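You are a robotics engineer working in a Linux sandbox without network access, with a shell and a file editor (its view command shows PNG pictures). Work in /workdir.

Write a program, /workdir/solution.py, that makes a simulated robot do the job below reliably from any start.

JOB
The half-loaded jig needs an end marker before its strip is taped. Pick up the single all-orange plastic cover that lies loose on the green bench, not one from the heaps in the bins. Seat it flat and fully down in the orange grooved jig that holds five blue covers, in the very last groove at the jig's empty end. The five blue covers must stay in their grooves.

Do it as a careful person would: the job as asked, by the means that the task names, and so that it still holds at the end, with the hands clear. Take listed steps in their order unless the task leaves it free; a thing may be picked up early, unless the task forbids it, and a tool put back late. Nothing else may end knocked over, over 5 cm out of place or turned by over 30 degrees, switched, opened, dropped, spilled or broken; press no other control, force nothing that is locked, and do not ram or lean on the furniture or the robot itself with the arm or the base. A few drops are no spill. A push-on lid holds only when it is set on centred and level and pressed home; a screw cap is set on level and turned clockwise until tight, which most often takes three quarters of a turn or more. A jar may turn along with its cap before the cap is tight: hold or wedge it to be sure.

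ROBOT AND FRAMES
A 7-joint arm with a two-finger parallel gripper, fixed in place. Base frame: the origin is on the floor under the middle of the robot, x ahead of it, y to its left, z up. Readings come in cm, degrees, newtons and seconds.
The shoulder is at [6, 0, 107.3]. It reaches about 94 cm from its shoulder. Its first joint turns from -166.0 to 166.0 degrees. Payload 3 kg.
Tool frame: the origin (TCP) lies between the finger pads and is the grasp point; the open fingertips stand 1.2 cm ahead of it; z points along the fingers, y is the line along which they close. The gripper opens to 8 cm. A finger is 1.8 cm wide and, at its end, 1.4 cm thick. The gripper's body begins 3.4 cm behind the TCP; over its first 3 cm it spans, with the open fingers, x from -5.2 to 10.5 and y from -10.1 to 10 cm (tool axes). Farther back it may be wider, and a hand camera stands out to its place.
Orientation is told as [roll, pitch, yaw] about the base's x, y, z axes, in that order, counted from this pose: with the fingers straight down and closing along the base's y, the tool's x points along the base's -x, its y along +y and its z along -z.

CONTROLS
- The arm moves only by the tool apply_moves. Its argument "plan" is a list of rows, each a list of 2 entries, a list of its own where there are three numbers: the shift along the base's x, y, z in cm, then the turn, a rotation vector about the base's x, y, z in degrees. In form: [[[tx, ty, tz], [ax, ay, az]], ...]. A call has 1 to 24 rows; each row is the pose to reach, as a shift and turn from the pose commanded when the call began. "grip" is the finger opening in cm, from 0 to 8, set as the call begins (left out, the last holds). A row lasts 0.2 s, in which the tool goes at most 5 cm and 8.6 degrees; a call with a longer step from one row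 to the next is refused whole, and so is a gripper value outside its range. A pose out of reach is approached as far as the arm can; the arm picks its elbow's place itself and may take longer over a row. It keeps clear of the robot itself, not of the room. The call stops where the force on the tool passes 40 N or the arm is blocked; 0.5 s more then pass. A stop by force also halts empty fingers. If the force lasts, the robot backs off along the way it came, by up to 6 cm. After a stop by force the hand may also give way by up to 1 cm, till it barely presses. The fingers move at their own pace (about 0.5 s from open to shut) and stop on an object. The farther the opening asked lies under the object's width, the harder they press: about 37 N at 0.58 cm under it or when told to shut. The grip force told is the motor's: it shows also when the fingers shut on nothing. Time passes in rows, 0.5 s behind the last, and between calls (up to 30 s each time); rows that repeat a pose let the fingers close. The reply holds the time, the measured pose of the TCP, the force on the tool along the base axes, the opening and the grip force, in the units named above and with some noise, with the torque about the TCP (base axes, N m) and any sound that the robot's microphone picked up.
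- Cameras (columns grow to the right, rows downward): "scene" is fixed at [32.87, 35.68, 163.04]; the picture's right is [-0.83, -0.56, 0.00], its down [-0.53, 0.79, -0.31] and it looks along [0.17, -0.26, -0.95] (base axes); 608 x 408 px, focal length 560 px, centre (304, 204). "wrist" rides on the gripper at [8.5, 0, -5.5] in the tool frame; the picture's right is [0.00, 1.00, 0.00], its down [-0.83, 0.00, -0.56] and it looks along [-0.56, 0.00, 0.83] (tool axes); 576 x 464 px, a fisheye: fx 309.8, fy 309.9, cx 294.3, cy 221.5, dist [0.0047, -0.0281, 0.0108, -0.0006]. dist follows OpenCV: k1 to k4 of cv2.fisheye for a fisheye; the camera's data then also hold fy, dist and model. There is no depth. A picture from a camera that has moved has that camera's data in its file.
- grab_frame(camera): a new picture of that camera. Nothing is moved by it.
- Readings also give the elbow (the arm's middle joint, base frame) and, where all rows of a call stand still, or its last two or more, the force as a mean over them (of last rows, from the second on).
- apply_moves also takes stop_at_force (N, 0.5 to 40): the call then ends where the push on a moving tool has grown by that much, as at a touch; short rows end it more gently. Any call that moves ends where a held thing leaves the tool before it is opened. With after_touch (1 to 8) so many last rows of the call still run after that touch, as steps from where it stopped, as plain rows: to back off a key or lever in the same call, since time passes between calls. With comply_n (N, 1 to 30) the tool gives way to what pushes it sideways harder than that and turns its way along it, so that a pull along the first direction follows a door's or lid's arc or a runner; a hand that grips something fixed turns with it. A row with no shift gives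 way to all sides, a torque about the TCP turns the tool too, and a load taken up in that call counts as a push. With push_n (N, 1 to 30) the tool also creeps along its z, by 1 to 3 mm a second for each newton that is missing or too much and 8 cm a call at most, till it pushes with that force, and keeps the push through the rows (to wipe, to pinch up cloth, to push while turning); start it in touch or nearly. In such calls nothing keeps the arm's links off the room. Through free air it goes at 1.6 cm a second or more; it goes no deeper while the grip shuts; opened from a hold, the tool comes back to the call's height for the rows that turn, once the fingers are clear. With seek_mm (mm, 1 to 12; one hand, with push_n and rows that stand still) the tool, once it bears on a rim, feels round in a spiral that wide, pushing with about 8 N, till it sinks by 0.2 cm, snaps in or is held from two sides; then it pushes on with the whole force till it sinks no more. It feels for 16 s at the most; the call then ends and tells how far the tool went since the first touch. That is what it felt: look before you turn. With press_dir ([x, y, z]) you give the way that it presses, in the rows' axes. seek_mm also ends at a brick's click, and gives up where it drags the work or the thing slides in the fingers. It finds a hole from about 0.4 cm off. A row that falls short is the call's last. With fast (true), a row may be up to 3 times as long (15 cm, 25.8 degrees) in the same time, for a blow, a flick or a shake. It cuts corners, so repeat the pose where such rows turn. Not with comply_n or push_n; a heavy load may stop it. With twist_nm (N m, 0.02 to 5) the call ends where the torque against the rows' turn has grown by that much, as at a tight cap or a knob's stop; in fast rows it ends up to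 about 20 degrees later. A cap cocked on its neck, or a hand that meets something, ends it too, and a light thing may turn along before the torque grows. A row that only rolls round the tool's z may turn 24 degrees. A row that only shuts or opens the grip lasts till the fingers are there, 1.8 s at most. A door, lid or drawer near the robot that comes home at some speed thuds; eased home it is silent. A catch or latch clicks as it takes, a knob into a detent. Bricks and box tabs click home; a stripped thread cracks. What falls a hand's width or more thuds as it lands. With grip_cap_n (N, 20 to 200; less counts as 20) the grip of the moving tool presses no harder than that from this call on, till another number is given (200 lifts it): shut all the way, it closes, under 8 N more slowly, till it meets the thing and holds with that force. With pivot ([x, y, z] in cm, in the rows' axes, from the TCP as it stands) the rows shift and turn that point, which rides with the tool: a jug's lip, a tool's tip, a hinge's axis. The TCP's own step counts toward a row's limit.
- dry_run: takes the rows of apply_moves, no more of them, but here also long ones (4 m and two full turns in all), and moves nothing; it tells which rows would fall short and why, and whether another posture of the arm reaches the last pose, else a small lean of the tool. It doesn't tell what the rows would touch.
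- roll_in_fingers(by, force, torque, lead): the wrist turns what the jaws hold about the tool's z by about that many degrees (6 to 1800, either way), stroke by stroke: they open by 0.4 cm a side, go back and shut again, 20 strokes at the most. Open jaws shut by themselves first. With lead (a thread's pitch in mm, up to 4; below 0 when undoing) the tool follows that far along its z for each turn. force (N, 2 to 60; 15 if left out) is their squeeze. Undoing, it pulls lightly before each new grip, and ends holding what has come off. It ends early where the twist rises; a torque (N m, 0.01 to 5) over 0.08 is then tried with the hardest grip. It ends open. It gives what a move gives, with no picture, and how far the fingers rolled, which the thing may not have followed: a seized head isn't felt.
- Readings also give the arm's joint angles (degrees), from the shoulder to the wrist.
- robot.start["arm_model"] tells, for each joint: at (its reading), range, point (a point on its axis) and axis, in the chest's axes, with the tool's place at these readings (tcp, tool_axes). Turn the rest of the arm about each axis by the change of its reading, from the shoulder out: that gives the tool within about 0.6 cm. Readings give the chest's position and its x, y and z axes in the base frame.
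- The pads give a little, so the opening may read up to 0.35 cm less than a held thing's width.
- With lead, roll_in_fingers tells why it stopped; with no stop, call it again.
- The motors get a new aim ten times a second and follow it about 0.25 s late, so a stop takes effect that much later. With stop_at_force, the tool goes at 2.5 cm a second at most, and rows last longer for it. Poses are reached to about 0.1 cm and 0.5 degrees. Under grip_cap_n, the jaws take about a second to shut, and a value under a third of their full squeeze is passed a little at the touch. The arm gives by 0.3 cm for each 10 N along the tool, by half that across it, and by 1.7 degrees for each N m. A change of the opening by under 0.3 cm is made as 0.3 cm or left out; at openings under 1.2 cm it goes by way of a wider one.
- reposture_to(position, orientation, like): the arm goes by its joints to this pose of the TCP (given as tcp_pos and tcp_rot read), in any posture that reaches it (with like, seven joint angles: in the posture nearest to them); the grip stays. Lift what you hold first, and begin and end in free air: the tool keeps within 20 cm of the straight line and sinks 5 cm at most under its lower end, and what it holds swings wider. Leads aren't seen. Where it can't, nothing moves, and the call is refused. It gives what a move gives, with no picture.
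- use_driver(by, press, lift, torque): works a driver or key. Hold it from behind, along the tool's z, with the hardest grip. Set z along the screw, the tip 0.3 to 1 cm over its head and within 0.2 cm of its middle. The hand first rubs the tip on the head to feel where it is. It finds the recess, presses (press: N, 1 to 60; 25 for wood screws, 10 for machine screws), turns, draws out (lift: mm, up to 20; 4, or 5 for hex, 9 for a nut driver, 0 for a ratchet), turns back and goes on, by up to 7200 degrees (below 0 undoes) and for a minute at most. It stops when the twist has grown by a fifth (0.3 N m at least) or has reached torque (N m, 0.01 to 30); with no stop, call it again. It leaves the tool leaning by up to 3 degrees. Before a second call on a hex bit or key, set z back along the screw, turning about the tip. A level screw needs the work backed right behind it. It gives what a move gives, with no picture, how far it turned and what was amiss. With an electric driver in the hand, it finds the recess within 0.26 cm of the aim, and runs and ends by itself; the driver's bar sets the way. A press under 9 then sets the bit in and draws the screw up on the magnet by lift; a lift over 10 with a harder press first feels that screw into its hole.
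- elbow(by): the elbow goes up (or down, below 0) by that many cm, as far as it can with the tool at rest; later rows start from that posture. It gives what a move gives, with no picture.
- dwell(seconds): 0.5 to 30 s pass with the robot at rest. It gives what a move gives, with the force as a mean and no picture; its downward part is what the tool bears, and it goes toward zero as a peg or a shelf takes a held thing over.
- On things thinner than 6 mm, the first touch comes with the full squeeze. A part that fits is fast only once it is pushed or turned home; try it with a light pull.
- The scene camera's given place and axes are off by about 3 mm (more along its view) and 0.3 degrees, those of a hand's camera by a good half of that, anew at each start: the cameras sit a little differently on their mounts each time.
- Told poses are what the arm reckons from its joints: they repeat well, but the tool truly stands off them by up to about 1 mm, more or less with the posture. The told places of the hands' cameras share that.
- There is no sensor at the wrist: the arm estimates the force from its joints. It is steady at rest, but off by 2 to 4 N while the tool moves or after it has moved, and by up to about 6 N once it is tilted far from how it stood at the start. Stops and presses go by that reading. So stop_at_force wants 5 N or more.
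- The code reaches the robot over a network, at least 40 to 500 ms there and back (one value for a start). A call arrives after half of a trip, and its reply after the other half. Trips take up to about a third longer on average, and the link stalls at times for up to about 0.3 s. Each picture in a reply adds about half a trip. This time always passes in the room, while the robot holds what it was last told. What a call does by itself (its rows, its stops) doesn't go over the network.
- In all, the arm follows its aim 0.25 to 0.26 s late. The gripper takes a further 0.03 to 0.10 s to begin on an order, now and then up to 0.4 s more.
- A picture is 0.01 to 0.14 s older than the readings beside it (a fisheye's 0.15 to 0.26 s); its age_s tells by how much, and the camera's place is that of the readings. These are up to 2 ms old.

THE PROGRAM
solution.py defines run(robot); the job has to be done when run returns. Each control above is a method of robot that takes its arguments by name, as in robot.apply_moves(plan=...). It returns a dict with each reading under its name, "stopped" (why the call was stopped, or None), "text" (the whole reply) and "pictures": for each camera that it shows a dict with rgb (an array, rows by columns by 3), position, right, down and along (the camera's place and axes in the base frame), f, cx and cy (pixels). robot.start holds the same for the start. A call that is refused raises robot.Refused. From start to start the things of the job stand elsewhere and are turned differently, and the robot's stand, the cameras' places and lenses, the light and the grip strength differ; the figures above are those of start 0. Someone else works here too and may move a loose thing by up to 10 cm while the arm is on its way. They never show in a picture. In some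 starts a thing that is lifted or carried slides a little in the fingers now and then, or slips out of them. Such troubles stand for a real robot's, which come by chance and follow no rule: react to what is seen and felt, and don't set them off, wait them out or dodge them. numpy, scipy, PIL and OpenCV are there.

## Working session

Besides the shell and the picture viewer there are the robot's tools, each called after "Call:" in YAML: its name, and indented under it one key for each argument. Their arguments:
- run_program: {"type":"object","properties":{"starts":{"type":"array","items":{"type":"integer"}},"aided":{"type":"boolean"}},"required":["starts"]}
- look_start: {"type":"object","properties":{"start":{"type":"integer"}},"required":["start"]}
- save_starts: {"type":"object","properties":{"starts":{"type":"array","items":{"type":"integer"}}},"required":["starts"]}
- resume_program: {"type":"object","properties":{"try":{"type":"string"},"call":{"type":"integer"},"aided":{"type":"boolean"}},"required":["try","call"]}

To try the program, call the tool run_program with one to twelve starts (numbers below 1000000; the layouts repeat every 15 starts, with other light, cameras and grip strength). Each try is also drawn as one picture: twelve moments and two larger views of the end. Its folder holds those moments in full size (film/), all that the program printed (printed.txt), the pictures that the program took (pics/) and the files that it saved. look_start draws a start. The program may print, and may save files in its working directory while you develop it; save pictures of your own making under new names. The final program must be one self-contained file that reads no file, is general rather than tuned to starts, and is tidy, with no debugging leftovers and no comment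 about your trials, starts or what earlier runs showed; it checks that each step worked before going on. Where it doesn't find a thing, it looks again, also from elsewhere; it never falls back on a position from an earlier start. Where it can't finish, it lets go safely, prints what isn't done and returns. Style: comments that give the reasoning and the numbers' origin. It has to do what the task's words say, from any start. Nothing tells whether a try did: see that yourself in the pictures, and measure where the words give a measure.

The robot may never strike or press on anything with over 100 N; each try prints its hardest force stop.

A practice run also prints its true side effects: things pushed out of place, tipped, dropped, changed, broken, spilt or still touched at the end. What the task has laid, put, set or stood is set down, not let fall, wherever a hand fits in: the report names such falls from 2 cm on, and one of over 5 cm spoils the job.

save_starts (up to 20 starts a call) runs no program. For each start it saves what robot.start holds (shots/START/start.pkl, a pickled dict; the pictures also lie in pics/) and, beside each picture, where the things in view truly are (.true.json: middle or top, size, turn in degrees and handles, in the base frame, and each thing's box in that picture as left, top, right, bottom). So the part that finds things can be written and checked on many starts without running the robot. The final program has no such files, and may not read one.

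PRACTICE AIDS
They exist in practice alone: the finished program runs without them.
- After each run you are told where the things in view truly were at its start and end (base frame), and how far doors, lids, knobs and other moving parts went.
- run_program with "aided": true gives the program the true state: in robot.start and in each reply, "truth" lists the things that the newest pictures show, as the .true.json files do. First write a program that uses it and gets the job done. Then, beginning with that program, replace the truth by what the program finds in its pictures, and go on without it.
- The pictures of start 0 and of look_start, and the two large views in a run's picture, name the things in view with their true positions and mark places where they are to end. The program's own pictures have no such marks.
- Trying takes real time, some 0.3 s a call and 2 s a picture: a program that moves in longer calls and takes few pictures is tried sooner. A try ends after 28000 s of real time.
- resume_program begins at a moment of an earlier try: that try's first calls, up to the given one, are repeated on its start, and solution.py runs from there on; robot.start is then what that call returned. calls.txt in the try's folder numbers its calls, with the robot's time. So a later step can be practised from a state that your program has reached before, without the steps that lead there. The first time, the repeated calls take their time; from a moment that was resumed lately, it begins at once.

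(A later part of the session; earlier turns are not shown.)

View /workdir/runs/029_start9/film.png

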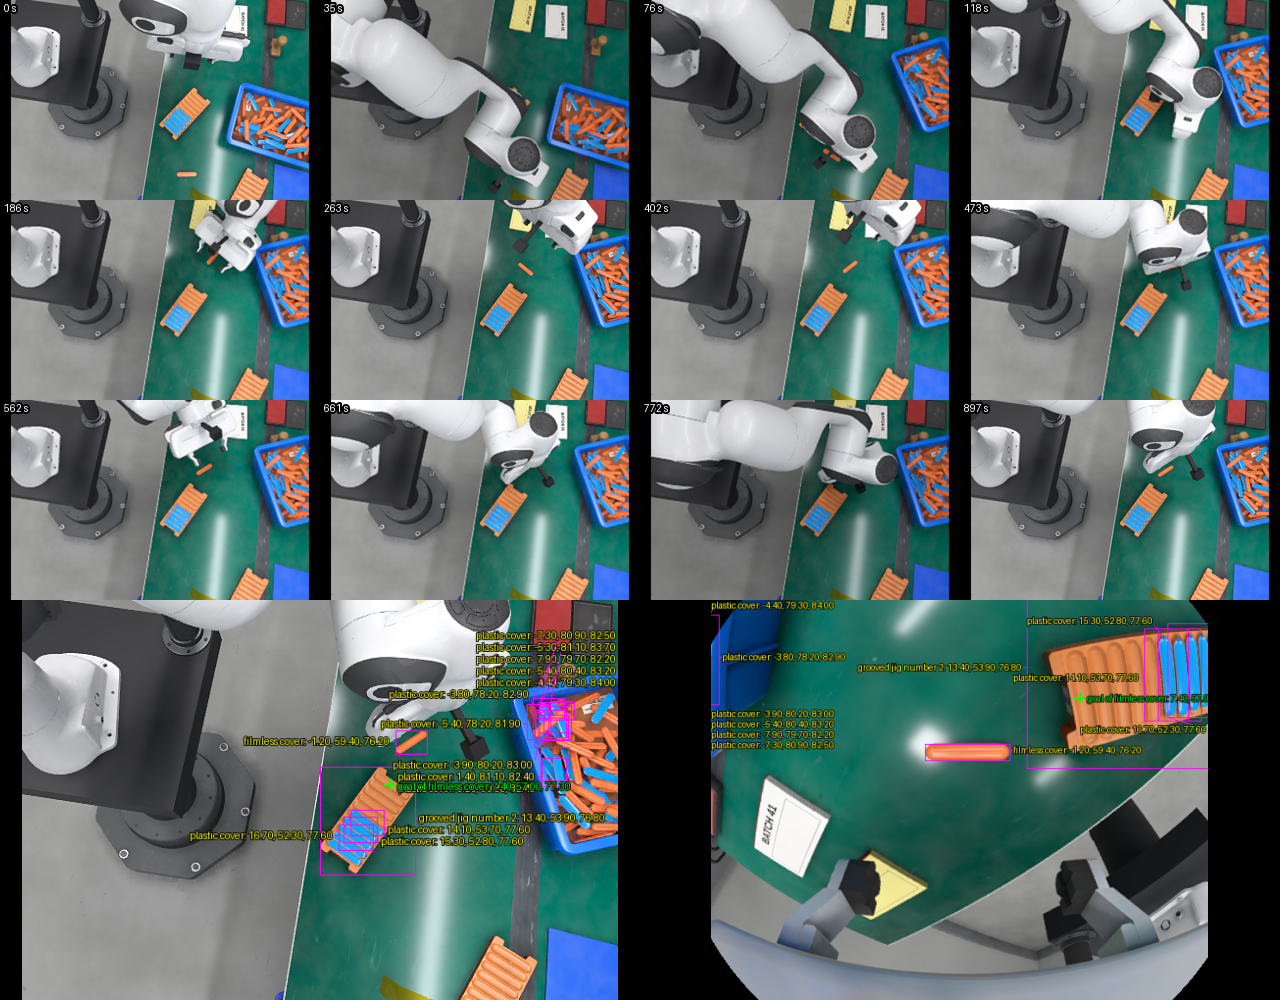

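```bash
cd /workdir; wc -l src/*.py; cat src/10_head.py; cat src/25_room.py
```

```text
   54 src/10_head.py
  438 src/20_vision.py
  147 src/25_room.py
  108 src/30_hand.py
  466 src/40_job.py
 1213 total
"""Seat the loose orange cover in the last groove of the half-loaded jig.

The jig and the cover are found by colour and size in top views made from the camera
pictures. The cover is taken by its two ends, since a pinch across its boat-shaped
width rolls it over, and is carried low. Over the jig, cover and groove are measured in
one and the same wrist picture, so that the camera's mounting error cancels. Heights
that matter are felt by a light touch. Whatever goes amiss, the cover is sought anew
and the next step is chosen from how it lies.

Units: cm, degrees, newtons. A yaw is a turn about the base's z.
"""
from dataclasses import dataclass, replace
from functools import cached_property

import cv2
import numpy as np
from scipy.ndimage import gaussian_filter1d
from scipy.optimize import least_squares
from scipy.spatial.transform import Rotation

# The parts and the workplace, as measured.
BENCH_Z = 76.0          # nominal; refined from the jig's apparent size and by touch
COVER_L, COVER_W, COVER_H = 6.2, 1.3, 0.5
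COVER_RIM = 0.38        # flat on top and boat-shaped below: widest this far above its keel
JIG_L, JIG_W, JIG_H = 16.8, 7.2, 1.6
GROOVE_DEPTH, PITCH = 0.3, 1.48
GROOVES = (np.arange(10) - 4.5) * PITCH   # along the jig, from the blue end to the empty one
BLUE_COUNT = 5
BIN_H = 7.5

# The hand, from its data sheet.
TIP = 1.2               # the fingertips stand this far ahead of the TCP
FINGER_W, FINGER_T = 1.8, 1.4
SHOULDER = np.array([6.0, 0.0])
REACH = 79.0            # of the 94 cm, what is left at bench height with the fingers down

# Heights of the fingertips over the bench. The cover is carried at the least that will
# do, since from a few cm a dropped one bounces off and turns over.
SKIM_H = 1.0            # over bare bench
OVER_JIG_H = 2.3        # 0.5 cm over the covers in a jig
OVER_BIN_H = 4.3        # the hand's body passes 0.7 cm over a bin's rim
HOVER_H = 11.0          # the fingers too are well over the bins
SURVEY_H = 25.0         # the wrist camera takes in jig, cover and bin together

# Openings of the fingers.
ENDS_OPEN = 7.6         # 0.7 cm to spare at each end of the cover
GROOVE_OPEN = 7.0       # the fingertips still stand on the jig's 7.2 cm top
PINCH_OPEN = 4.0        # across it, with 1.3 cm to spare for a cover that is hard to see

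FLIP, FLIP_OFF = (-30.0, 60.0), 0.0

ATTEMPTS = 24


# ---------------------------------------------------------------- room for the hand

# The hand from below as a cross of discs, (along, across) its yaw: the body lies across
# (10.1 cm each way), the camera (10.5) and the box opposite (5.2) along.
BODY_RADIUS = 2.2
BODY = np.vstack([lattice(0, 0, -8.0, 8.0, 2.0), lattice(-8.6, 3.3, 0, 0, 2.0)])
FINGER_RADIUS = np.hypot(FINGER_W, FINGER_T) / 2
LOAD = lattice(0, 0, -3.8, 3.8, 1.3)   # the fingertips and the cover between them
# What comes within 2 cm of the bench as the hand leans one way (camera) and the other (body).
LEAN_SWEEP = np.vstack([lattice(-13.5, -9, -3, 3, 1.5), lattice(2, 8, -11, 11, 1.5)])


def placed(shape, poses):
    """Base-frame points of a shape (along, across) at each of an array of poses (x, y, yaw)."""
    along, across = (np.moveaxis(heading(poses[..., 2:] + turn), 0, -1) for turn in (0, 90))
    return poses[..., None, :2] + shape[:, :1] * along + shape[:, 1:] * across


class Site:
    """What stands in the hand's way: the bins for its body, the jig for its fingers."""

    def __init__(self, jig):
        self.jig = jig
        self.centre = jig.xy
        self.rims = self.bare = False

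    def update(self, scene, wrist, fingertips):
        """Take in two pictures of one moment, the wrist's from well above the bins.

        Blue is mapped at the height of a bin's rim. What is really lower falls elsewhere
        in each picture, and so is wiped out by the other one.
        """
        bench = self.jig.z - JIG_H
        far, near = (TopView(view, self.centre, bench + BIN_H, 45.0, 0.3) for view in (scene, wrist))
        rows, columns = np.indices(wrist.r.shape)
        # The wrist camera sees freely above the fingers and within 55 degrees of its axis.
        field = ((rows < wrist.project(fingertips)[1] - 10)
                 & (np.hypot(columns - wrist.cam["cx"], rows - wrist.cam["cy"]) < 0.95 * wrist.cam["f"]))
        seen = far.mask(scene.bin_blue) | near.mask(wrist.bin_blue & wrist.lit_blue)
        empty = far.mask(scene.green) | near.mask(field) & ~near.grown(near.mask(wrist.blue), 0.3)
        empty |= box_distance(self.jig, JIG_L + 5, JIG_W + 5, near.xy) < 0   # its blue covers
        self.rims = (self.rims | seen) & ~empty
        solid = np.any(near.blobs(near.closed(self.rims, 0.6), 6.0, np.inf) + [np.zeros_like(seen)], axis=0)
        self.grid = near
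        self.from_rim = near.distances(solid)
        floor = TopView(wrist, self.centre, bench, 45.0, 0.3)
        self.bare |= floor.mask(wrist.green) | TopView(scene, self.centre, bench, 45.0, 0.3).mask(scene.green)
        self.bench_top = floor.closed(self.bare, 5.0)   # bridges the jigs and the lamps' glare

    def rim_distance(self, points):
        return self.grid.at(self.from_rim, points)

    def blue_distance(self, points):
        middle = Pose(*self.jig.world([GROOVES[BLUE_COUNT // 2], 0]), self.jig.yaw)
        return box_distance(middle, BLUE_COUNT * PITCH, COVER_L, points)

    def jig_distance(self, points):
        return box_distance(self.jig, JIG_L, JIG_W, points)

    def on_jig(self, cover):
        return cover.z > self.jig.z - GROOVE_DEPTH

    def finger_room(self, hand, opening, on_jig):
        """Gap between the fingers and the jig, or the blue covers if they work on its top."""
        offset = (opening + FINGER_T) / 2
        fingers = hand.world([[0, -offset], [0, offset]])
        return (self.blue_distance(fingers) if on_jig else self.jig_distance(fingers)).min() - FINGER_RADIUS

    def room(self, hand, opening, on_jig):
        """The least gap that the lowered hand has in this pose, its reach counted as a wall."""
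        # A lean (slope) takes the wrist, 21 cm above the TCP, away from the camera's side.
        reach = REACH - 21 * np.sin(np.radians(hand.slope)) * heading(hand.yaw) @ heading(bearing(hand.xy))
        return min(self.rim_distance(hand.world(BODY)).min() - BODY_RADIUS,
                   self.finger_room(hand, opening, on_jig),
                   reach - np.linalg.norm(hand.xy - SHOULDER))

    def is_open_place(self, cover, on_jig):
        """Whether the cover could lie there well clear of other things."""
        if on_jig:
            along, across = self.jig.local(cover.xy)
            outline = cover.world(COVER_OUTLINE[:, :2])
            return along < GROOVES[-1] and abs(across) < 1.6 and self.blue_distance(outline).min() > 0.5
        return self.grid.at(self.bare, cover.world(lattice(-5.5, 5.5, -2.0, 2.0, 1.0))).mean() > 0.95

    def open_place(self, near, yaw):
        """The nearest spot on the bench with room for a grip along or across this yaw; or None."""
        for shift in sorted(lattice(-30, 30, -30, 30, 2.0), key=np.linalg.norm):
            poses = [Pose(*(near + shift), 0, yaw + turn) for turn in (0, 90)]
            if all(self.is_open_place(pose, False) and self.room(pose, ENDS_OPEN, False) > 2.0 for pose in poses):
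                return near + shift
        return None

    def turning_places(self, near):
        """Poses (x, y, yaw) in which the hand has room to lean both ways, the best first."""
        grid = self.grid
        spots = near + lattice(-40, 40, -40, 40, 1.0)
        # The cover needs bench all round it. The arm follows a deep lean best at middle reach, and sideways.
        spots = spots[(grid.at(grid.distances(~self.bench_top), spots) > 8)
                      & (abs(np.linalg.norm(spots - SHOULDER, axis=1) - 58) < 15)]
        poses = np.vstack([np.column_stack([spots, bearing(spots) + side * turn])
                           for side in (-1, 1) for turn in (75, 90, 105, 120)])
        sweep = placed(LEAN_SWEEP, poses)
        # The wrist, 6 cm in radius, is below a bin's rim up to 20 cm from the TCP.
        clear = ((np.minimum(self.jig_distance(sweep), self.rim_distance(sweep) - 1).min(-1) > 0.5)
                 & (self.rim_distance(placed(lattice(-10, 20, 0, 0, 2.0), poses)).min(-1) > 8)
                 & grid.at(grid.closed(self.bare, 1.0), placed(lattice(-4, 4, -5, 5, 1.0), poses)).all(-1))
        # What else is not bare may be glare or lie flat, but is best left alone.
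        cost = np.linalg.norm(poses[:, :2] - near, axis=1) + 2 * grid.at(self.bench_top & ~self.bare, sweep).sum(-1)
        return poses[clear][cost[clear].argsort()]

    def route(self, start, goal, yaw_range):
        """Rows (x, y, yaw) and their heights for the carry on which a slip would do least harm."""
        grid = self.grid
        # The cover itself no longer lies where the hand stands.
        from_things = grid.distances(~self.bare & (np.linalg.norm(grid.xy - start[:2], axis=-1) > 4))
        off_bench = grid.grown(~self.bench_top, COVER_L / 2)

        def body_gap(poses):
            return self.rim_distance(placed(BODY, poses)).min(-1) - BODY_RADIUS

        def heights(poses):
            load = placed(LOAD, poses)
            free = np.minimum(grid.at(from_things, load), self.jig_distance(load)).min(-1) > FINGER_RADIUS + 0.6
            # The body keeps 1 cm from the bins, or as much as it has had at the start.
            by_bin = body_gap(poses) < min(1.0, body_gap(start) - 0.1)
            return np.where(by_bin, OVER_BIN_H, np.where(free, SKIM_H, OVER_JIG_H))

        # There is one corner on the way. The hand may turn before it, after it and at the goal.
        ways = np.array([[start, [*corner, yaw], [*goal[:2], arrival], goal]
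                         for corner in (start + goal)[:2] / 2 + lattice(-14, 14, -14, 14, 2.0)
                         for yaw in (start[2], *np.clip(goal[2] + np.arange(-60, 61, 30), *yaw_range))
                         for arrival in (yaw, goal[2])])
        legs = np.diff(ways, axis=1)
        counts = np.maximum(np.linalg.norm(legs[..., :2], axis=-1) / 1.5, abs(legs[..., 2]) / 7.5)
        poses = ways[:, :-1, None] + np.linspace(0, 1, 14)[:, None] * legs[:, :, None]
        load = placed(LOAD, poses)
        # At a rim's height the fingers reach 2.5 cm beyond their tips, so that is barred.
        harm = (heights(poses) ** 2 + 6 * np.clip(2.2 - body_gap(poses), 0, 1.2)
                + 200 * np.maximum(2.5 - self.rim_distance(load).min(-1), 0)
                + 30 * np.maximum(0.7 - self.blue_distance(load[..., 1:-1, :]).min(-1), 0)
                + 30 * grid.at(off_bench, poses))
        best = (counts * (1 + harm.mean(-1))).sum(1).argmin()
        rows = np.vstack([[start]] + [np.linspace(first, first + leg, int(np.ceil(count)) + 1)[1:]
                                      for first, leg, count in zip(ways[best], legs[best], counts[best])])
        # The hand is up a row early and a row too long, and climbs or sinks 1 cm to a row.
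        apart = abs(np.arange(len(rows))[:, None] - np.arange(len(rows)))
        return rows, (heights(rows) - np.maximum(apart - 1, 0)).max(1)
```

```bash
cd /workdir; cat src/30_hand.py; cat src/40_job.py
```

```text
# ---------------------------------------------------------------- the arm

class Hand:
    """Moves in absolute poses, light touches, the grip and the cameras."""

    def __init__(self, robot):
        self.robot = robot
        self.state = robot.start
        self.roll_range = robot.start["arm_model"]["range"][6]
        self.gains = {name: white_balance(picture) for name, picture in robot.start["pictures"].items()}
        # Rows count from the commanded pose, so that is kept here, with the yaw unwrapped.
        self.position = np.array(self.state["tcp_pos"], float)
        self.angles = np.array(self.state["tcp_rot"], float)

    @property
    def yaw(self):
        return self.angles[2]

    @property
    def measured(self):
        return np.array(self.state["tcp_pos"], float)

    @property
    def opening(self):
        return self.state["width"]

    @property
    def gripping(self):
        """The motor's force shows also when shut on nothing; the cover is 0.5 cm at its thinnest."""
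        return self.state["gripper_force"] > 5 and self.opening > 0.2

    def look(self, camera="wrist"):
        picture = self.robot.grab_frame(camera=camera)["pictures"][camera]
        return View(picture, self.gains[camera])

    def yaw_range(self, xy, spare=12.0):
        """The yaws that the last joint can hold at xy.

        With the fingers down, that joint reads the arm's bearing less the yaw.
        """
        joint = self.state["joint angles"][6] + wrap(bearing(xy) - bearing(self.position))
        return self.yaw + joint - self.roll_range[1] + spare, self.yaw + joint - self.roll_range[0] - spare

    def reachable_yaw(self, xy, yaw, spare=12.0):
        """This yaw give or take full turns, as the last joint can hold it at xy; or None."""
        low, high = self.yaw_range(xy, spare)
        nearest = self.yaw + wrap(yaw - self.yaw)
        return next((option for option in (nearest, nearest - 360, nearest + 360) if low < option < high), None)

    def move(self, position, yaw=None, pitch=0.0, step=4.0, **options):
        """Go there on a straight line, `step` cm to a row. False if it did not get there."""
        start = np.concatenate([self.position, self.angles])
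        goal = np.concatenate([position, [0.0, pitch, self.yaw if yaw is None else yaw]])
        span = goal - start
        # The limits are 5 cm and 8.6 degrees to a row.
        count = int(np.ceil(max(np.linalg.norm(span[:3]) / step, np.linalg.norm(span[3:]) / 7.5, 1)))
        return self.follow(np.linspace(start, goal, count + 1)[1:], **options)

    def follow(self, poses, **options):
        """Pass through poses (x, y, z, roll, pitch, yaw), one to a row. False if it did not get there."""
        way = poses[-1, :3] - self.position
        poses = np.vstack([poses, poses[-1]])   # a row at rest, so that a picture taken next is current
        for chunk in np.array_split(poses, np.ceil(len(poses) / 24)):   # 24 rows to a call
            back = Rotation.from_euler("xyz", self.angles, degrees=True).inv()
            plan = [[(pose[:3] - self.position).tolist(),
                     (Rotation.from_euler("xyz", pose[3:], degrees=True) * back).as_rotvec(degrees=True).tolist()]
                    for pose in chunk]
            self.state = self.robot.apply_moves(plan=plan, **options)
            # A pose out of reach ends a call without a stop being told.
            if self.state["stopped"] or np.linalg.norm(self.measured - chunk[-1, :3]) > 0.8:
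                self.adopt_stop(way)
                return False
            self.position, self.angles = chunk[-1, :3], chunk[-1, 3:]
        return True

    def adopt_stop(self, way):
        """After a stop the commanded pose is the measured one, or its foot on the rows' line."""
        if "row's line" in (self.state["stopped"] or "") and way.any():
            self.position = self.position + way * ((self.measured - self.position) @ way) / (way @ way)
        else:
            self.position = self.measured
        turn = np.array(self.state["tcp_rot"], float)
        self.angles = self.angles + wrap(turn - self.angles)

    def to_height(self, z, **options):
        return self.move(np.append(self.position[:2], z), pitch=self.angles[1], **options)

    def feel_down(self, lowest):
        """Sink at 3 mm/s until something is touched. Gives the TCP's height there, or None."""
        # 6 N lies just above the 2 to 4 N by which the force reading errs in motion.
        if self.to_height(lowest, step=0.06, stop_at_force=6.0):
            return None
        return self.measured[2]

    def wipe(self, xy):
        """From a touch, bear down with about 3 N and slide there, then lift off."""
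        # The arm gives 0.3 cm for 10 N. Faster than 0.7 cm/s the fingertips skid.
        self.to_height(self.position[2] - 0.1)
        self.move(np.append(xy, self.position[2]), pitch=self.angles[1], step=0.13)
        self.to_height(self.position[2] + 2.0, step=1.0)

    def grip(self, opening):
        """Set the fingers and give them the 0.5 s stroke and up to 0.5 s of delay."""
        self.state = self.robot.apply_moves(plan=[[[0, 0, 0], [0, 0, 0]]] * 4, grip=opening)
        if self.state["stopped"]:
            self.adopt_stop(np.zeros(3))


# ---------------------------------------------------------------- the job

class Unfinished(Exception):
    """The job cannot go on."""


class Job:
    def __init__(self, robot):
        self.hand = Hand(robot)
        self.bench = BENCH_Z
        self.site = None
        self.cover = None       # where it was last known to be
        self.tumbled = False    # it has fallen or sat badly, so it may be upside down
        self.face_down = False
        self.blocked = False    # the hand met something on its way down to it
        self.felt = False       # a press has just told where it is
        self.clearings = 0      # tries in a row to get it out of a tight spot

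    @property
    def jig(self):
        return self.site.jig

    # ------------------------------------------------------------ getting about

    def level(self, height):
        """The TCP's z when the fingertips are this high over the bench."""
        return self.bench + TIP + height

    def at(self, xy, height):
        return np.append(xy[:2], self.level(height))

    def rise(self, height):
        if self.hand.position[2] < self.level(height) - 0.1:
            self.hand.to_height(self.level(height))

    def travel(self, xy, height, yaw, pitch=0.0, **options):
        """Take the empty hand there over the bins."""
        self.rise(HOVER_H)
        arrived = self.hand.move(self.at(xy, max(height, HOVER_H)), yaw, pitch, **options)
        return arrived and (height >= HOVER_H or self.hand.to_height(self.level(height)))

    def jig_yaw(self, xy):
        """The yaw along the jig, if possible with the camera toward its blue end."""
        options = (self.hand.reachable_yaw(xy, self.jig.yaw + turn) for turn in (0, 180))
        return next(yaw for yaw in options if yaw is not None)

    def holds(self):
        """The opening reads up to 0.35 cm under the cover's length."""
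        return abs(self.hand.opening - COVER_L) < 0.6

    # ------------------------------------------------------------ looking

    def survey(self, xy):
        """Look down on a place with both cameras, and bring the map of the bins up to date."""
        self.travel(xy, SURVEY_H, self.jig_yaw(xy), grip=8.0)
        wrist, scene = self.hand.look(), self.hand.look("scene")
        self.site.update(scene, wrist, self.hand.measured - [0, 0, TIP])
        return wrist, scene

    def survey_jig(self):
        return self.survey(self.jig.world([3.0, 0])[:2])[0]

    def find_jig(self):
        """Find the jig, moving the arm about if it is in the way, and measure it from above."""
        hand = self.hand
        scene = hand.look("scene")
        centre = scene.position + scene.axes[2] * (self.bench - scene.position[2]) / scene.axes[2][2]
        for offset in (None, (0, 0), (-8, 18), (-8, -18), (-22, 0), (12, 0)):
            if offset is not None:
                self.travel(centre[:2] + offset, SURVEY_H, hand.yaw)
                scene = hand.look("scene")
            self.cover = self.cover or find_cover_on_bench(scene, centre, self.bench)
            jig = find_jig(scene, centre, self.bench) or find_jig(hand.look(), centre, self.bench)
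            if jig is None:
                continue
            self.site = Site(jig)
            jig = find_jig(self.survey_jig(), jig.xy, self.bench, 20.0)
            log('   jig', jig)
            if jig is not None:
                self.site.jig, self.bench = jig, jig.z - JIG_H
                return
        raise Unfinished("the jig with the five blue covers was not found")

    def inspect_jig(self, index=-1):
        """The cover if it is on or against the jig, as seen from low over that groove."""
        spot = groove(self.jig, index).xy
        if np.linalg.norm(self.hand.position[:2] - spot) < 1.0:
            self.hand.move(self.at(self.hand.position, OVER_BIN_H), step=1.0)
            self.hand.move(self.at(spot, OVER_BIN_H), self.jig_yaw(spot), grip=8.0)
        else:
            self.travel(spot, OVER_BIN_H, self.jig_yaw(spot), grip=8.0)
        view = self.hand.look()
        self.site.jig = refine_jig(view, self.jig, (0.6, 0.3, 0.2)) or self.jig
        cover = find_cover_by_jig(view, self.jig)
        log('   inspect', cover, cover and self.jig.local(cover.xy))
        return cover

    def search_bench(self, xy):
        """The cover if it lies free on the bench, as seen from high over xy.

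        A distant sighting counts only once the wrist camera has confirmed it from above.
        """
        for _ in range(2):
            wrist, scene = self.survey(xy)
            cover = find_cover_on_bench(wrist, xy, self.bench, self.jig)
            if cover and np.linalg.norm(cover.xy - xy) < 13:
                return cover
            cover = cover or find_cover_on_bench(scene, xy, self.bench, self.jig)
            if cover is None:
                break
            xy = cover.xy
        return None

    def find_cover(self):
        """Seek the cover where it was last, then on the jig, then all round."""
        last = self.cover.xy if self.cover else self.jig.xy
        cover = self.search_bench(last) or self.inspect_jig() or self.inspect_jig(BLUE_COUNT)
        for turn in range(0, 360, 60):
            spot = last + 16 * heading(self.jig.yaw + turn)
            if cover is None and 35 < np.linalg.norm(spot - SHOULDER) < REACH:
                cover = self.search_bench(spot)
        if cover is None:
            raise Unfinished("the loose orange cover was not found")
        self.cover = cover

    def sight_cover(self):
        """Measure the cover on the bench from close by. Gives the view, or None if it is gone."""
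        view = self.hand.look()
        guess = Pose(*self.cover.xy, self.bench + COVER_RIM, self.cover.yaw)
        cover = refine_cover(view, guess)
        if cover is None:
            guess = find_cover_on_bench(view, guess.xy, self.bench, self.jig, 16.0)
            cover = guess and (refine_cover(view, guess) or guess)
        log('   cover', cover)
        self.cover = cover or self.cover
        return cover and view

    # ------------------------------------------------------------ making room

    def best_grip(self, cover, on_jig, across=False):
        """The room and the yaw for a grip across the cover, or else by its ends."""
        axis, opening = (cover.yaw, PINCH_OPEN) if across else (cover.yaw + 90, ENDS_OPEN)
        yaws = [self.hand.reachable_yaw(cover.xy, axis + turn) for turn in (0, 180)]
        grips = [(self.site.room(Pose(*cover.xy, 0, yaw), opening, on_jig), yaw) for yaw in yaws if yaw is not None]
        # With room to spare either way, the smaller turn to the jig's yaw wins.
        return max(grips, key=lambda grip: min(grip[0], 2.0) - abs(wrap(grip[1] - self.jig.yaw)) / 400)

    def plan_drag(self):
        """Where the shut fingers can press on the cover, and the shift to a place with room."""
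        site, cover = self.site, self.cover
        on_jig = site.on_jig(cover)
        leans = (0.0, 15.0) if np.linalg.norm(cover.xy - SHOULDER) > REACH - 1 else (0.0,)
        presses = []
        for along, across in lattice(-2.1, 2.1, -0.7, 0.7, 0.7):
            xy = cover.world([along, across])[:2]
            if on_jig and site.jig_distance(xy) > -0.5:
                continue   # a press on an overhang would tip it off
            for lean in leans:
                for yaw in range(0, 360, 10):
                    press = Pose(*xy, 0, self.hand.reachable_yaw(xy, yaw), lean)
                    room = -1 if press.yaw is None else site.room(press, 0, on_jig)
                    if room > 0:
                        presses.append((min(room, 1.2) - 0.2 * abs(along) - abs(across) - lean / 30, room, press))
        presses = sorted(presses, key=lambda entry: -entry[0])[:40]

        def shifted(pose, shift):
            return replace(pose, x=pose.x + shift[0], y=pose.y + shift[1])

        outline = cover.world(COVER_OUTLINE[:, :2])[:, :2]
        obstacle = site.blue_distance if on_jig else site.jig_distance
        gap = min(obstacle(outline).min(), 0.5)
        for shift in sorted(lattice(-14, 14, -14, 14, 1.0), key=np.linalg.norm):
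            goal, way = shifted(cover, shift), np.linspace(0, shift, 9)[1:]
            # No gap may shrink on the way, unless it is ample.
            if (np.linalg.norm(shift) < (1 if on_jig else 3) or not site.is_open_place(goal, on_jig)
                    or self.best_grip(goal, on_jig)[0] < (0.3 if on_jig else 2.0)
                    or min(obstacle(outline + step).min() for step in way) < gap):
                continue
            for _, room, press in presses:
                if all(site.room(shifted(press, step), 0, on_jig) >= min(room, 0.6) for step in way):
                    return press, shift
        return None

    def drag_clear(self):
        """Draw the cover under the shut fingertips to where it can be gripped, if there is a way."""
        plan = self.plan_drag()
        log('   DRAG', plan)
        if plan is None:
            return False
        (press, shift), hand = plan, self.hand
        # Leaning, the fingertips touch with their rear edge.
        lean = np.radians(press.slope)
        xy = press.xy - (FINGER_W / 2 * np.cos(lean) - TIP * np.sin(lean)) * heading(press.yaw) * (lean > 0)
        clear_h = self.cover.z - self.bench + (1.0 if abs(self.cover.slope) < 5 else 1.8)
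        self.travel(xy, HOVER_H, press.yaw, press.slope, grip=0.0)
        # The descent ends short of the bench, so a touch means that the cover is there.
        if hand.to_height(self.level(clear_h), stop_at_force=8.0) and hand.feel_down(self.level(0.15)):
            hand.wipe(xy + shift)
            self.cover = replace(self.cover, x=self.cover.x + shift[0], y=self.cover.y + shift[1])
        return True

    def lift_clear(self):
        """Pinch the cover across its middle and lay it aside, if there is room. It may roll."""
        hand, cover = self.hand, self.cover
        # For a cover that is on the jig or leans on it, the fingertips may land on the jig.
        raised = self.site.on_jig(cover) or self.site.jig_distance(cover.world([[-3, 0], [3, 0]])).min() < 0.3
        room, yaw = self.best_grip(cover, raised, across=True)
        log('   LIFT', raised, room, yaw)
        if room < -0.5:
            return False
        self.travel(cover.xy, HOVER_H, yaw, grip=PINCH_OPEN)
        if hand.to_height(self.level(JIG_H + 1.0), stop_at_force=8.0) and hand.feel_down(self.level(-0.5)):
            hand.to_height(hand.position[2] + 0.1)   # so that the fingers do not draw the jig along
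            hand.grip(0.0)
            self.tumbled = True
        return True

    def make_room(self):
        """Get the cover out of a tight spot. False if there is no way."""
        # A drag keeps it face up, but needs it flat on the bench. What fails is not repeated at once.
        flat = abs(self.cover.slope) < 5 and not self.site.on_jig(self.cover)
        self.clearings += 1
        if self.clearings > 9:
            raise Unfinished("the orange cover lies where the hand cannot get at it")
        if flat == (self.clearings % 3 != 0):
            return self.drag_clear() or self.lift_clear()
        return self.lift_clear() or self.drag_clear()

    # ------------------------------------------------------------ picking up

    def come_down(self, yaw, opening):
        """Straddle the cover on the bench with the fingertips just touching.

        It is looked at anew at each height, since it may be moved meanwhile. Gives the
        last view, or None if the cover is no longer there or something is in the way.
        """
        hand = self.hand
        axis = round(wrap(yaw - self.cover.yaw, 180) / 90) * 90
        self.travel(self.cover.xy, HOVER_H, yaw, grip=opening)
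        for height in (OVER_BIN_H, 0.9, 0.0, None):
            planned = self.cover
            view = self.sight_cover()
            turn = wrap(self.cover.yaw + axis - hand.yaw, 180)
            if view is None or np.linalg.norm(self.cover.xy - planned.xy) > 1.2 or abs(turn) > 15:
                log('MOVED')
                return None
            if height is None:
                return view
            free = hand.move(np.append(self.cover.xy, hand.position[2]), hand.yaw + turn, step=1.0)
            if height:
                free = free and hand.to_height(self.level(height), stop_at_force=8.0)
            else:
                touch = hand.feel_down(self.level(-0.8))
                # The bench's height is known to 0.3 cm, and anything lying on it is thicker.
                free = free and touch is not None and touch < self.level(0.45)
                self.bench = touch - TIP if free else self.bench
            if not free:
                log('BLOCKED')
                self.blocked = True
                return None

    def pick_from_bench(self, yaw):
        view = self.come_down(yaw, ENDS_OPEN)
        if view is None:
            return False
        self.face_down = self.tumbled and shows_keel(view, self.cover)
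        return self.take()

    def pick_from_jig(self, yaw):
        hand = self.hand
        self.travel(self.cover.xy, HOVER_H, yaw, grip=GROOVE_OPEN)
        if not hand.to_height(self.level(JIG_H + 1.2), stop_at_force=8.0):
            self.blocked = True
            return False
        touch = hand.feel_down(self.level(JIG_H - 0.3))
        if touch and self.site.finger_room(Pose(*hand.position, hand.yaw), GROOVE_OPEN, True) < -0.3:
            hand.to_height(touch + 0.2)   # a finger that closed on a blue cover would roll it over
        return self.take()

    def take(self):
        """Shut the fingers. True if they have the cover by its ends."""
        self.hand.grip(0.0)
        self.tumbled = self.tumbled or not self.holds()
        return self.holds()

    # ------------------------------------------------------------ setting down

    def carry(self, xy, yaw):
        """Take the held cover there, as low as the way allows. False if it slipped out."""
        hand = self.hand
        rows, heights = self.site.route(np.append(hand.position[:2], hand.yaw), np.append(xy, yaw), hand.yaw_range(xy))
        heights += 0 if self.holds() else 1.2   # pinched across, it may hang aslant
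        log('   ROUTE', heights.round(1).tolist())
        if not hand.to_height(self.level(heights[0]), step=1.0):
            return False
        upright = np.zeros((len(rows), 2))
        return hand.follow(np.column_stack([rows[:, :2], self.level(heights), upright, rows[:, 2]])) and hand.gripping

    def set_down(self):
        """Lower the held cover until it bears on something, and open. False if it had slipped out."""
        hand = self.hand
        self.cover = Pose(*hand.position[:2], self.bench, hand.yaw + 90)
        if hand.position[2] > self.level(SKIM_H + 0.1):
            hand.to_height(self.level(SKIM_H), stop_at_force=8.0)
        if hand.gripping:
            hand.feel_down(self.level(-0.5))
        held = hand.gripping
        hand.grip(ENDS_OPEN)
        return held

    def lay_aside(self):
        """Set the held cover down on the nearest open stretch of the bench."""
        spot = self.site.open_place(self.hand.position[:2], self.hand.yaw)
        log('   ASIDE', spot, self.hand.opening)
        if spot is not None:
            self.carry(spot, self.hand.yaw)
        self.set_down()

    def turn_over(self):
        """Bring the held, upside-down cover onto its keel.

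        It is laid down, gripped again with the hand leaning one way, and let go with the
        hand leaning the other way. It tips over once it has been rolled by about 82 degrees.
        """
        hand = self.hand
        for place in self.site.turning_places(hand.position[:2]):
            spot, yaw = place[:2], hand.reachable_yaw(place[:2], place[2], spare=35.0)   # a lean uses some up
            if yaw is not None:
                break
        else:
            raise Unfinished("the cover is upside down, and there is no room to turn it over")
        log('   TURN', self.jig.local(spot), yaw - self.jig.yaw)
        self.face_down = False   # the next close look or press tells
        if not (self.carry(spot, yaw) and self.set_down()):
            return
        bench = hand.measured[2] - TIP
        self.flip(spot, yaw, bench)

    def flip(self, spot, yaw, bench):
        hand = self.hand
        grip_lean, free_lean = FLIP
        hand.move(np.append(spot + FLIP_OFF * heading(yaw), bench + TIP + 0.8), pitch=grip_lean, step=0.5)
        hand.feel_down(bench + TIP)
        hand.grip(0.0)
        if self.holds() and hand.to_height(bench + 2.6, step=0.5) and hand.move(hand.position, pitch=free_lean):
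            hand.feel_down(bench + TIP)
        hand.grip(ENDS_OPEN)
        hand.to_height(self.level(HOVER_H))
        hand.move(hand.position)

    def place(self):
        """Lay the held cover in the last groove. True if it was let go there."""
        hand = self.hand
        # From two grooves short of it, the jig's end shows beyond the cover.
        stage = groove(self.jig, -3).xy
        if not self.carry(stage, self.jig_yaw(stage)):
            return False
        if hand.position[2] > self.level(OVER_JIG_H + 0.1):
            hand.to_height(self.level(OVER_JIG_H), stop_at_force=8.0)
        view = hand.look()
        jig = refine_jig(view, self.jig, (1.0, 0.6, 0.3, 0.2))
        log('   jig', jig)
        if jig is None:
            self.let_go()
            self.find_jig()
            return False
        self.site.jig = jig
        # The camera's error in height shows in the jig, and is the same for the cover.
        height = hand.measured[2] - self.level(0) + jig.z - JIG_H + COVER_RIM
        guess = Pose(*hand.measured[:2], height, hand.yaw + 90)
        held = fit_rim(view, coverness(view, jig), guess, (0.5, 0.5, 0.15, 1.0, 1.5))
        log('   held', held, held and guess.local(held.xy), held and held.yaw - guess.yaw)
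        held = held or guess
        goal = groove(jig)
        yaw = hand.yaw + wrap(goal.yaw - held.yaw, 180)
        xy = Pose(*goal.xy, 0, yaw).world(-Pose(*hand.position, hand.yaw).local(held.xy))
        # The body passes the bin by less than 1 cm here, so the hand feels its way.
        if not (self.holds() and hand.move(self.at(xy, OVER_JIG_H), yaw, step=0.5, stop_at_force=8.0)
                and self.holds() and hand.feel_down(self.level(JIG_H - 0.5)) and self.holds()):
            return False
        hand.grip(GROOVE_OPEN)
        return True

    def looks_seated(self):
        """False if the cover is seen out of the last groove. In harsh light it may not show."""
        cover = self.inspect_jig()
        if cover is None:
            return True
        goal = groove(self.jig)
        along, across = np.abs(goal.local(cover.xy))
        # Grooves are 1.48 cm apart, and leave a cover 0.35 cm of play each way.
        return self.site.on_jig(cover) and along < 0.7 and across < 0.4 and abs(wrap(cover.yaw - goal.yaw, 180)) < 6

    def press_groove(self, index):
        """The TCP's z when the shut fingertips rest lightly on the middle of that groove; or None."""
        hand = self.hand
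        hand.move(self.at(groove(self.jig, index).xy, OVER_BIN_H), grip=0.0)
        hand.to_height(self.level(OVER_JIG_H + 0.2), stop_at_force=8.0)
        touch = hand.feel_down(self.level(JIG_H - 0.6))
        hand.to_height(self.level(OVER_BIN_H), step=1.0)
        return touch

    def press_home(self):
        """Press the cover down, and compare with the ribs of a bare groove. True if it is fully down."""
        ribs, top = self.press_groove(-3), self.press_groove(-1)
        # Fully down, the cover stands 0.2 cm proud; riding on an end 0.35, upside down 0.45.
        proud = top - ribs if top and ribs else 0.0
        log('   PRESS', ribs and ribs - self.level(0), proud)
        self.felt, self.face_down = 0.31 <= proud < 0.65, 0.4 < proud < 0.65
        return 0.09 < proud < 0.31

    def let_go(self):
        """Free the hand without dropping anything, and lift it clear."""
        if self.hand.gripping:
            self.lay_aside()
        self.rise(HOVER_H)

    # ------------------------------------------------------------ the whole

    def attempt(self):
        """Do the step that the cover's place calls for. True once the cover is seated."""
        if not self.felt:
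            self.find_cover()
        on_jig = self.site.on_jig(self.cover)
        room, yaw = self.best_grip(self.cover, on_jig)
        log('ATTEMPT', self.cover, 'on_jig', on_jig, 'room', room, yaw, 'down', self.face_down, 'blocked', self.blocked)
        # The bin stands close by the grooves: there the map's doubt goes to the hand, which feels its way.
        cramped = self.blocked or room < (-1.0 if on_jig else 0.0) or abs(self.cover.slope) > 5
        self.blocked = self.felt = False
        if cramped and self.make_room():
            return False
        if not (self.pick_from_jig(yaw) if on_jig else self.pick_from_bench(yaw)):
            return False
        self.clearings = 0
        if self.face_down:
            self.turn_over()
        elif self.place() and self.looks_seated() and self.press_home() and self.looks_seated():
            return True
        self.tumbled = True
        self.cover = groove(self.jig) if self.felt else Pose(*self.hand.position[:2], self.bench, 0)
        return False

    def do(self):
        self.find_jig()
        for _ in range(ATTEMPTS):
            if self.attempt():
                break
            self.let_go()
        else:
            raise Unfinished("the orange cover is not seated in the last groove")
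        count = blue_covers_in_place(self.survey_jig(), self.jig)
        if count < BLUE_COUNT:
            raise Unfinished(f"only {count} blue covers are seen in their grooves")


def run(robot):
    job = Job(robot)
    try:
        job.do()
        print("Done: the orange cover is seated in the last groove, the five blue ones are in theirs.")
    except (Unfinished, robot.Refused) as why:
        print("Not done:", why)
        try:
            job.let_go()
        except robot.Refused as refusal:
            print("The hand could not be cleared:", refusal)
```

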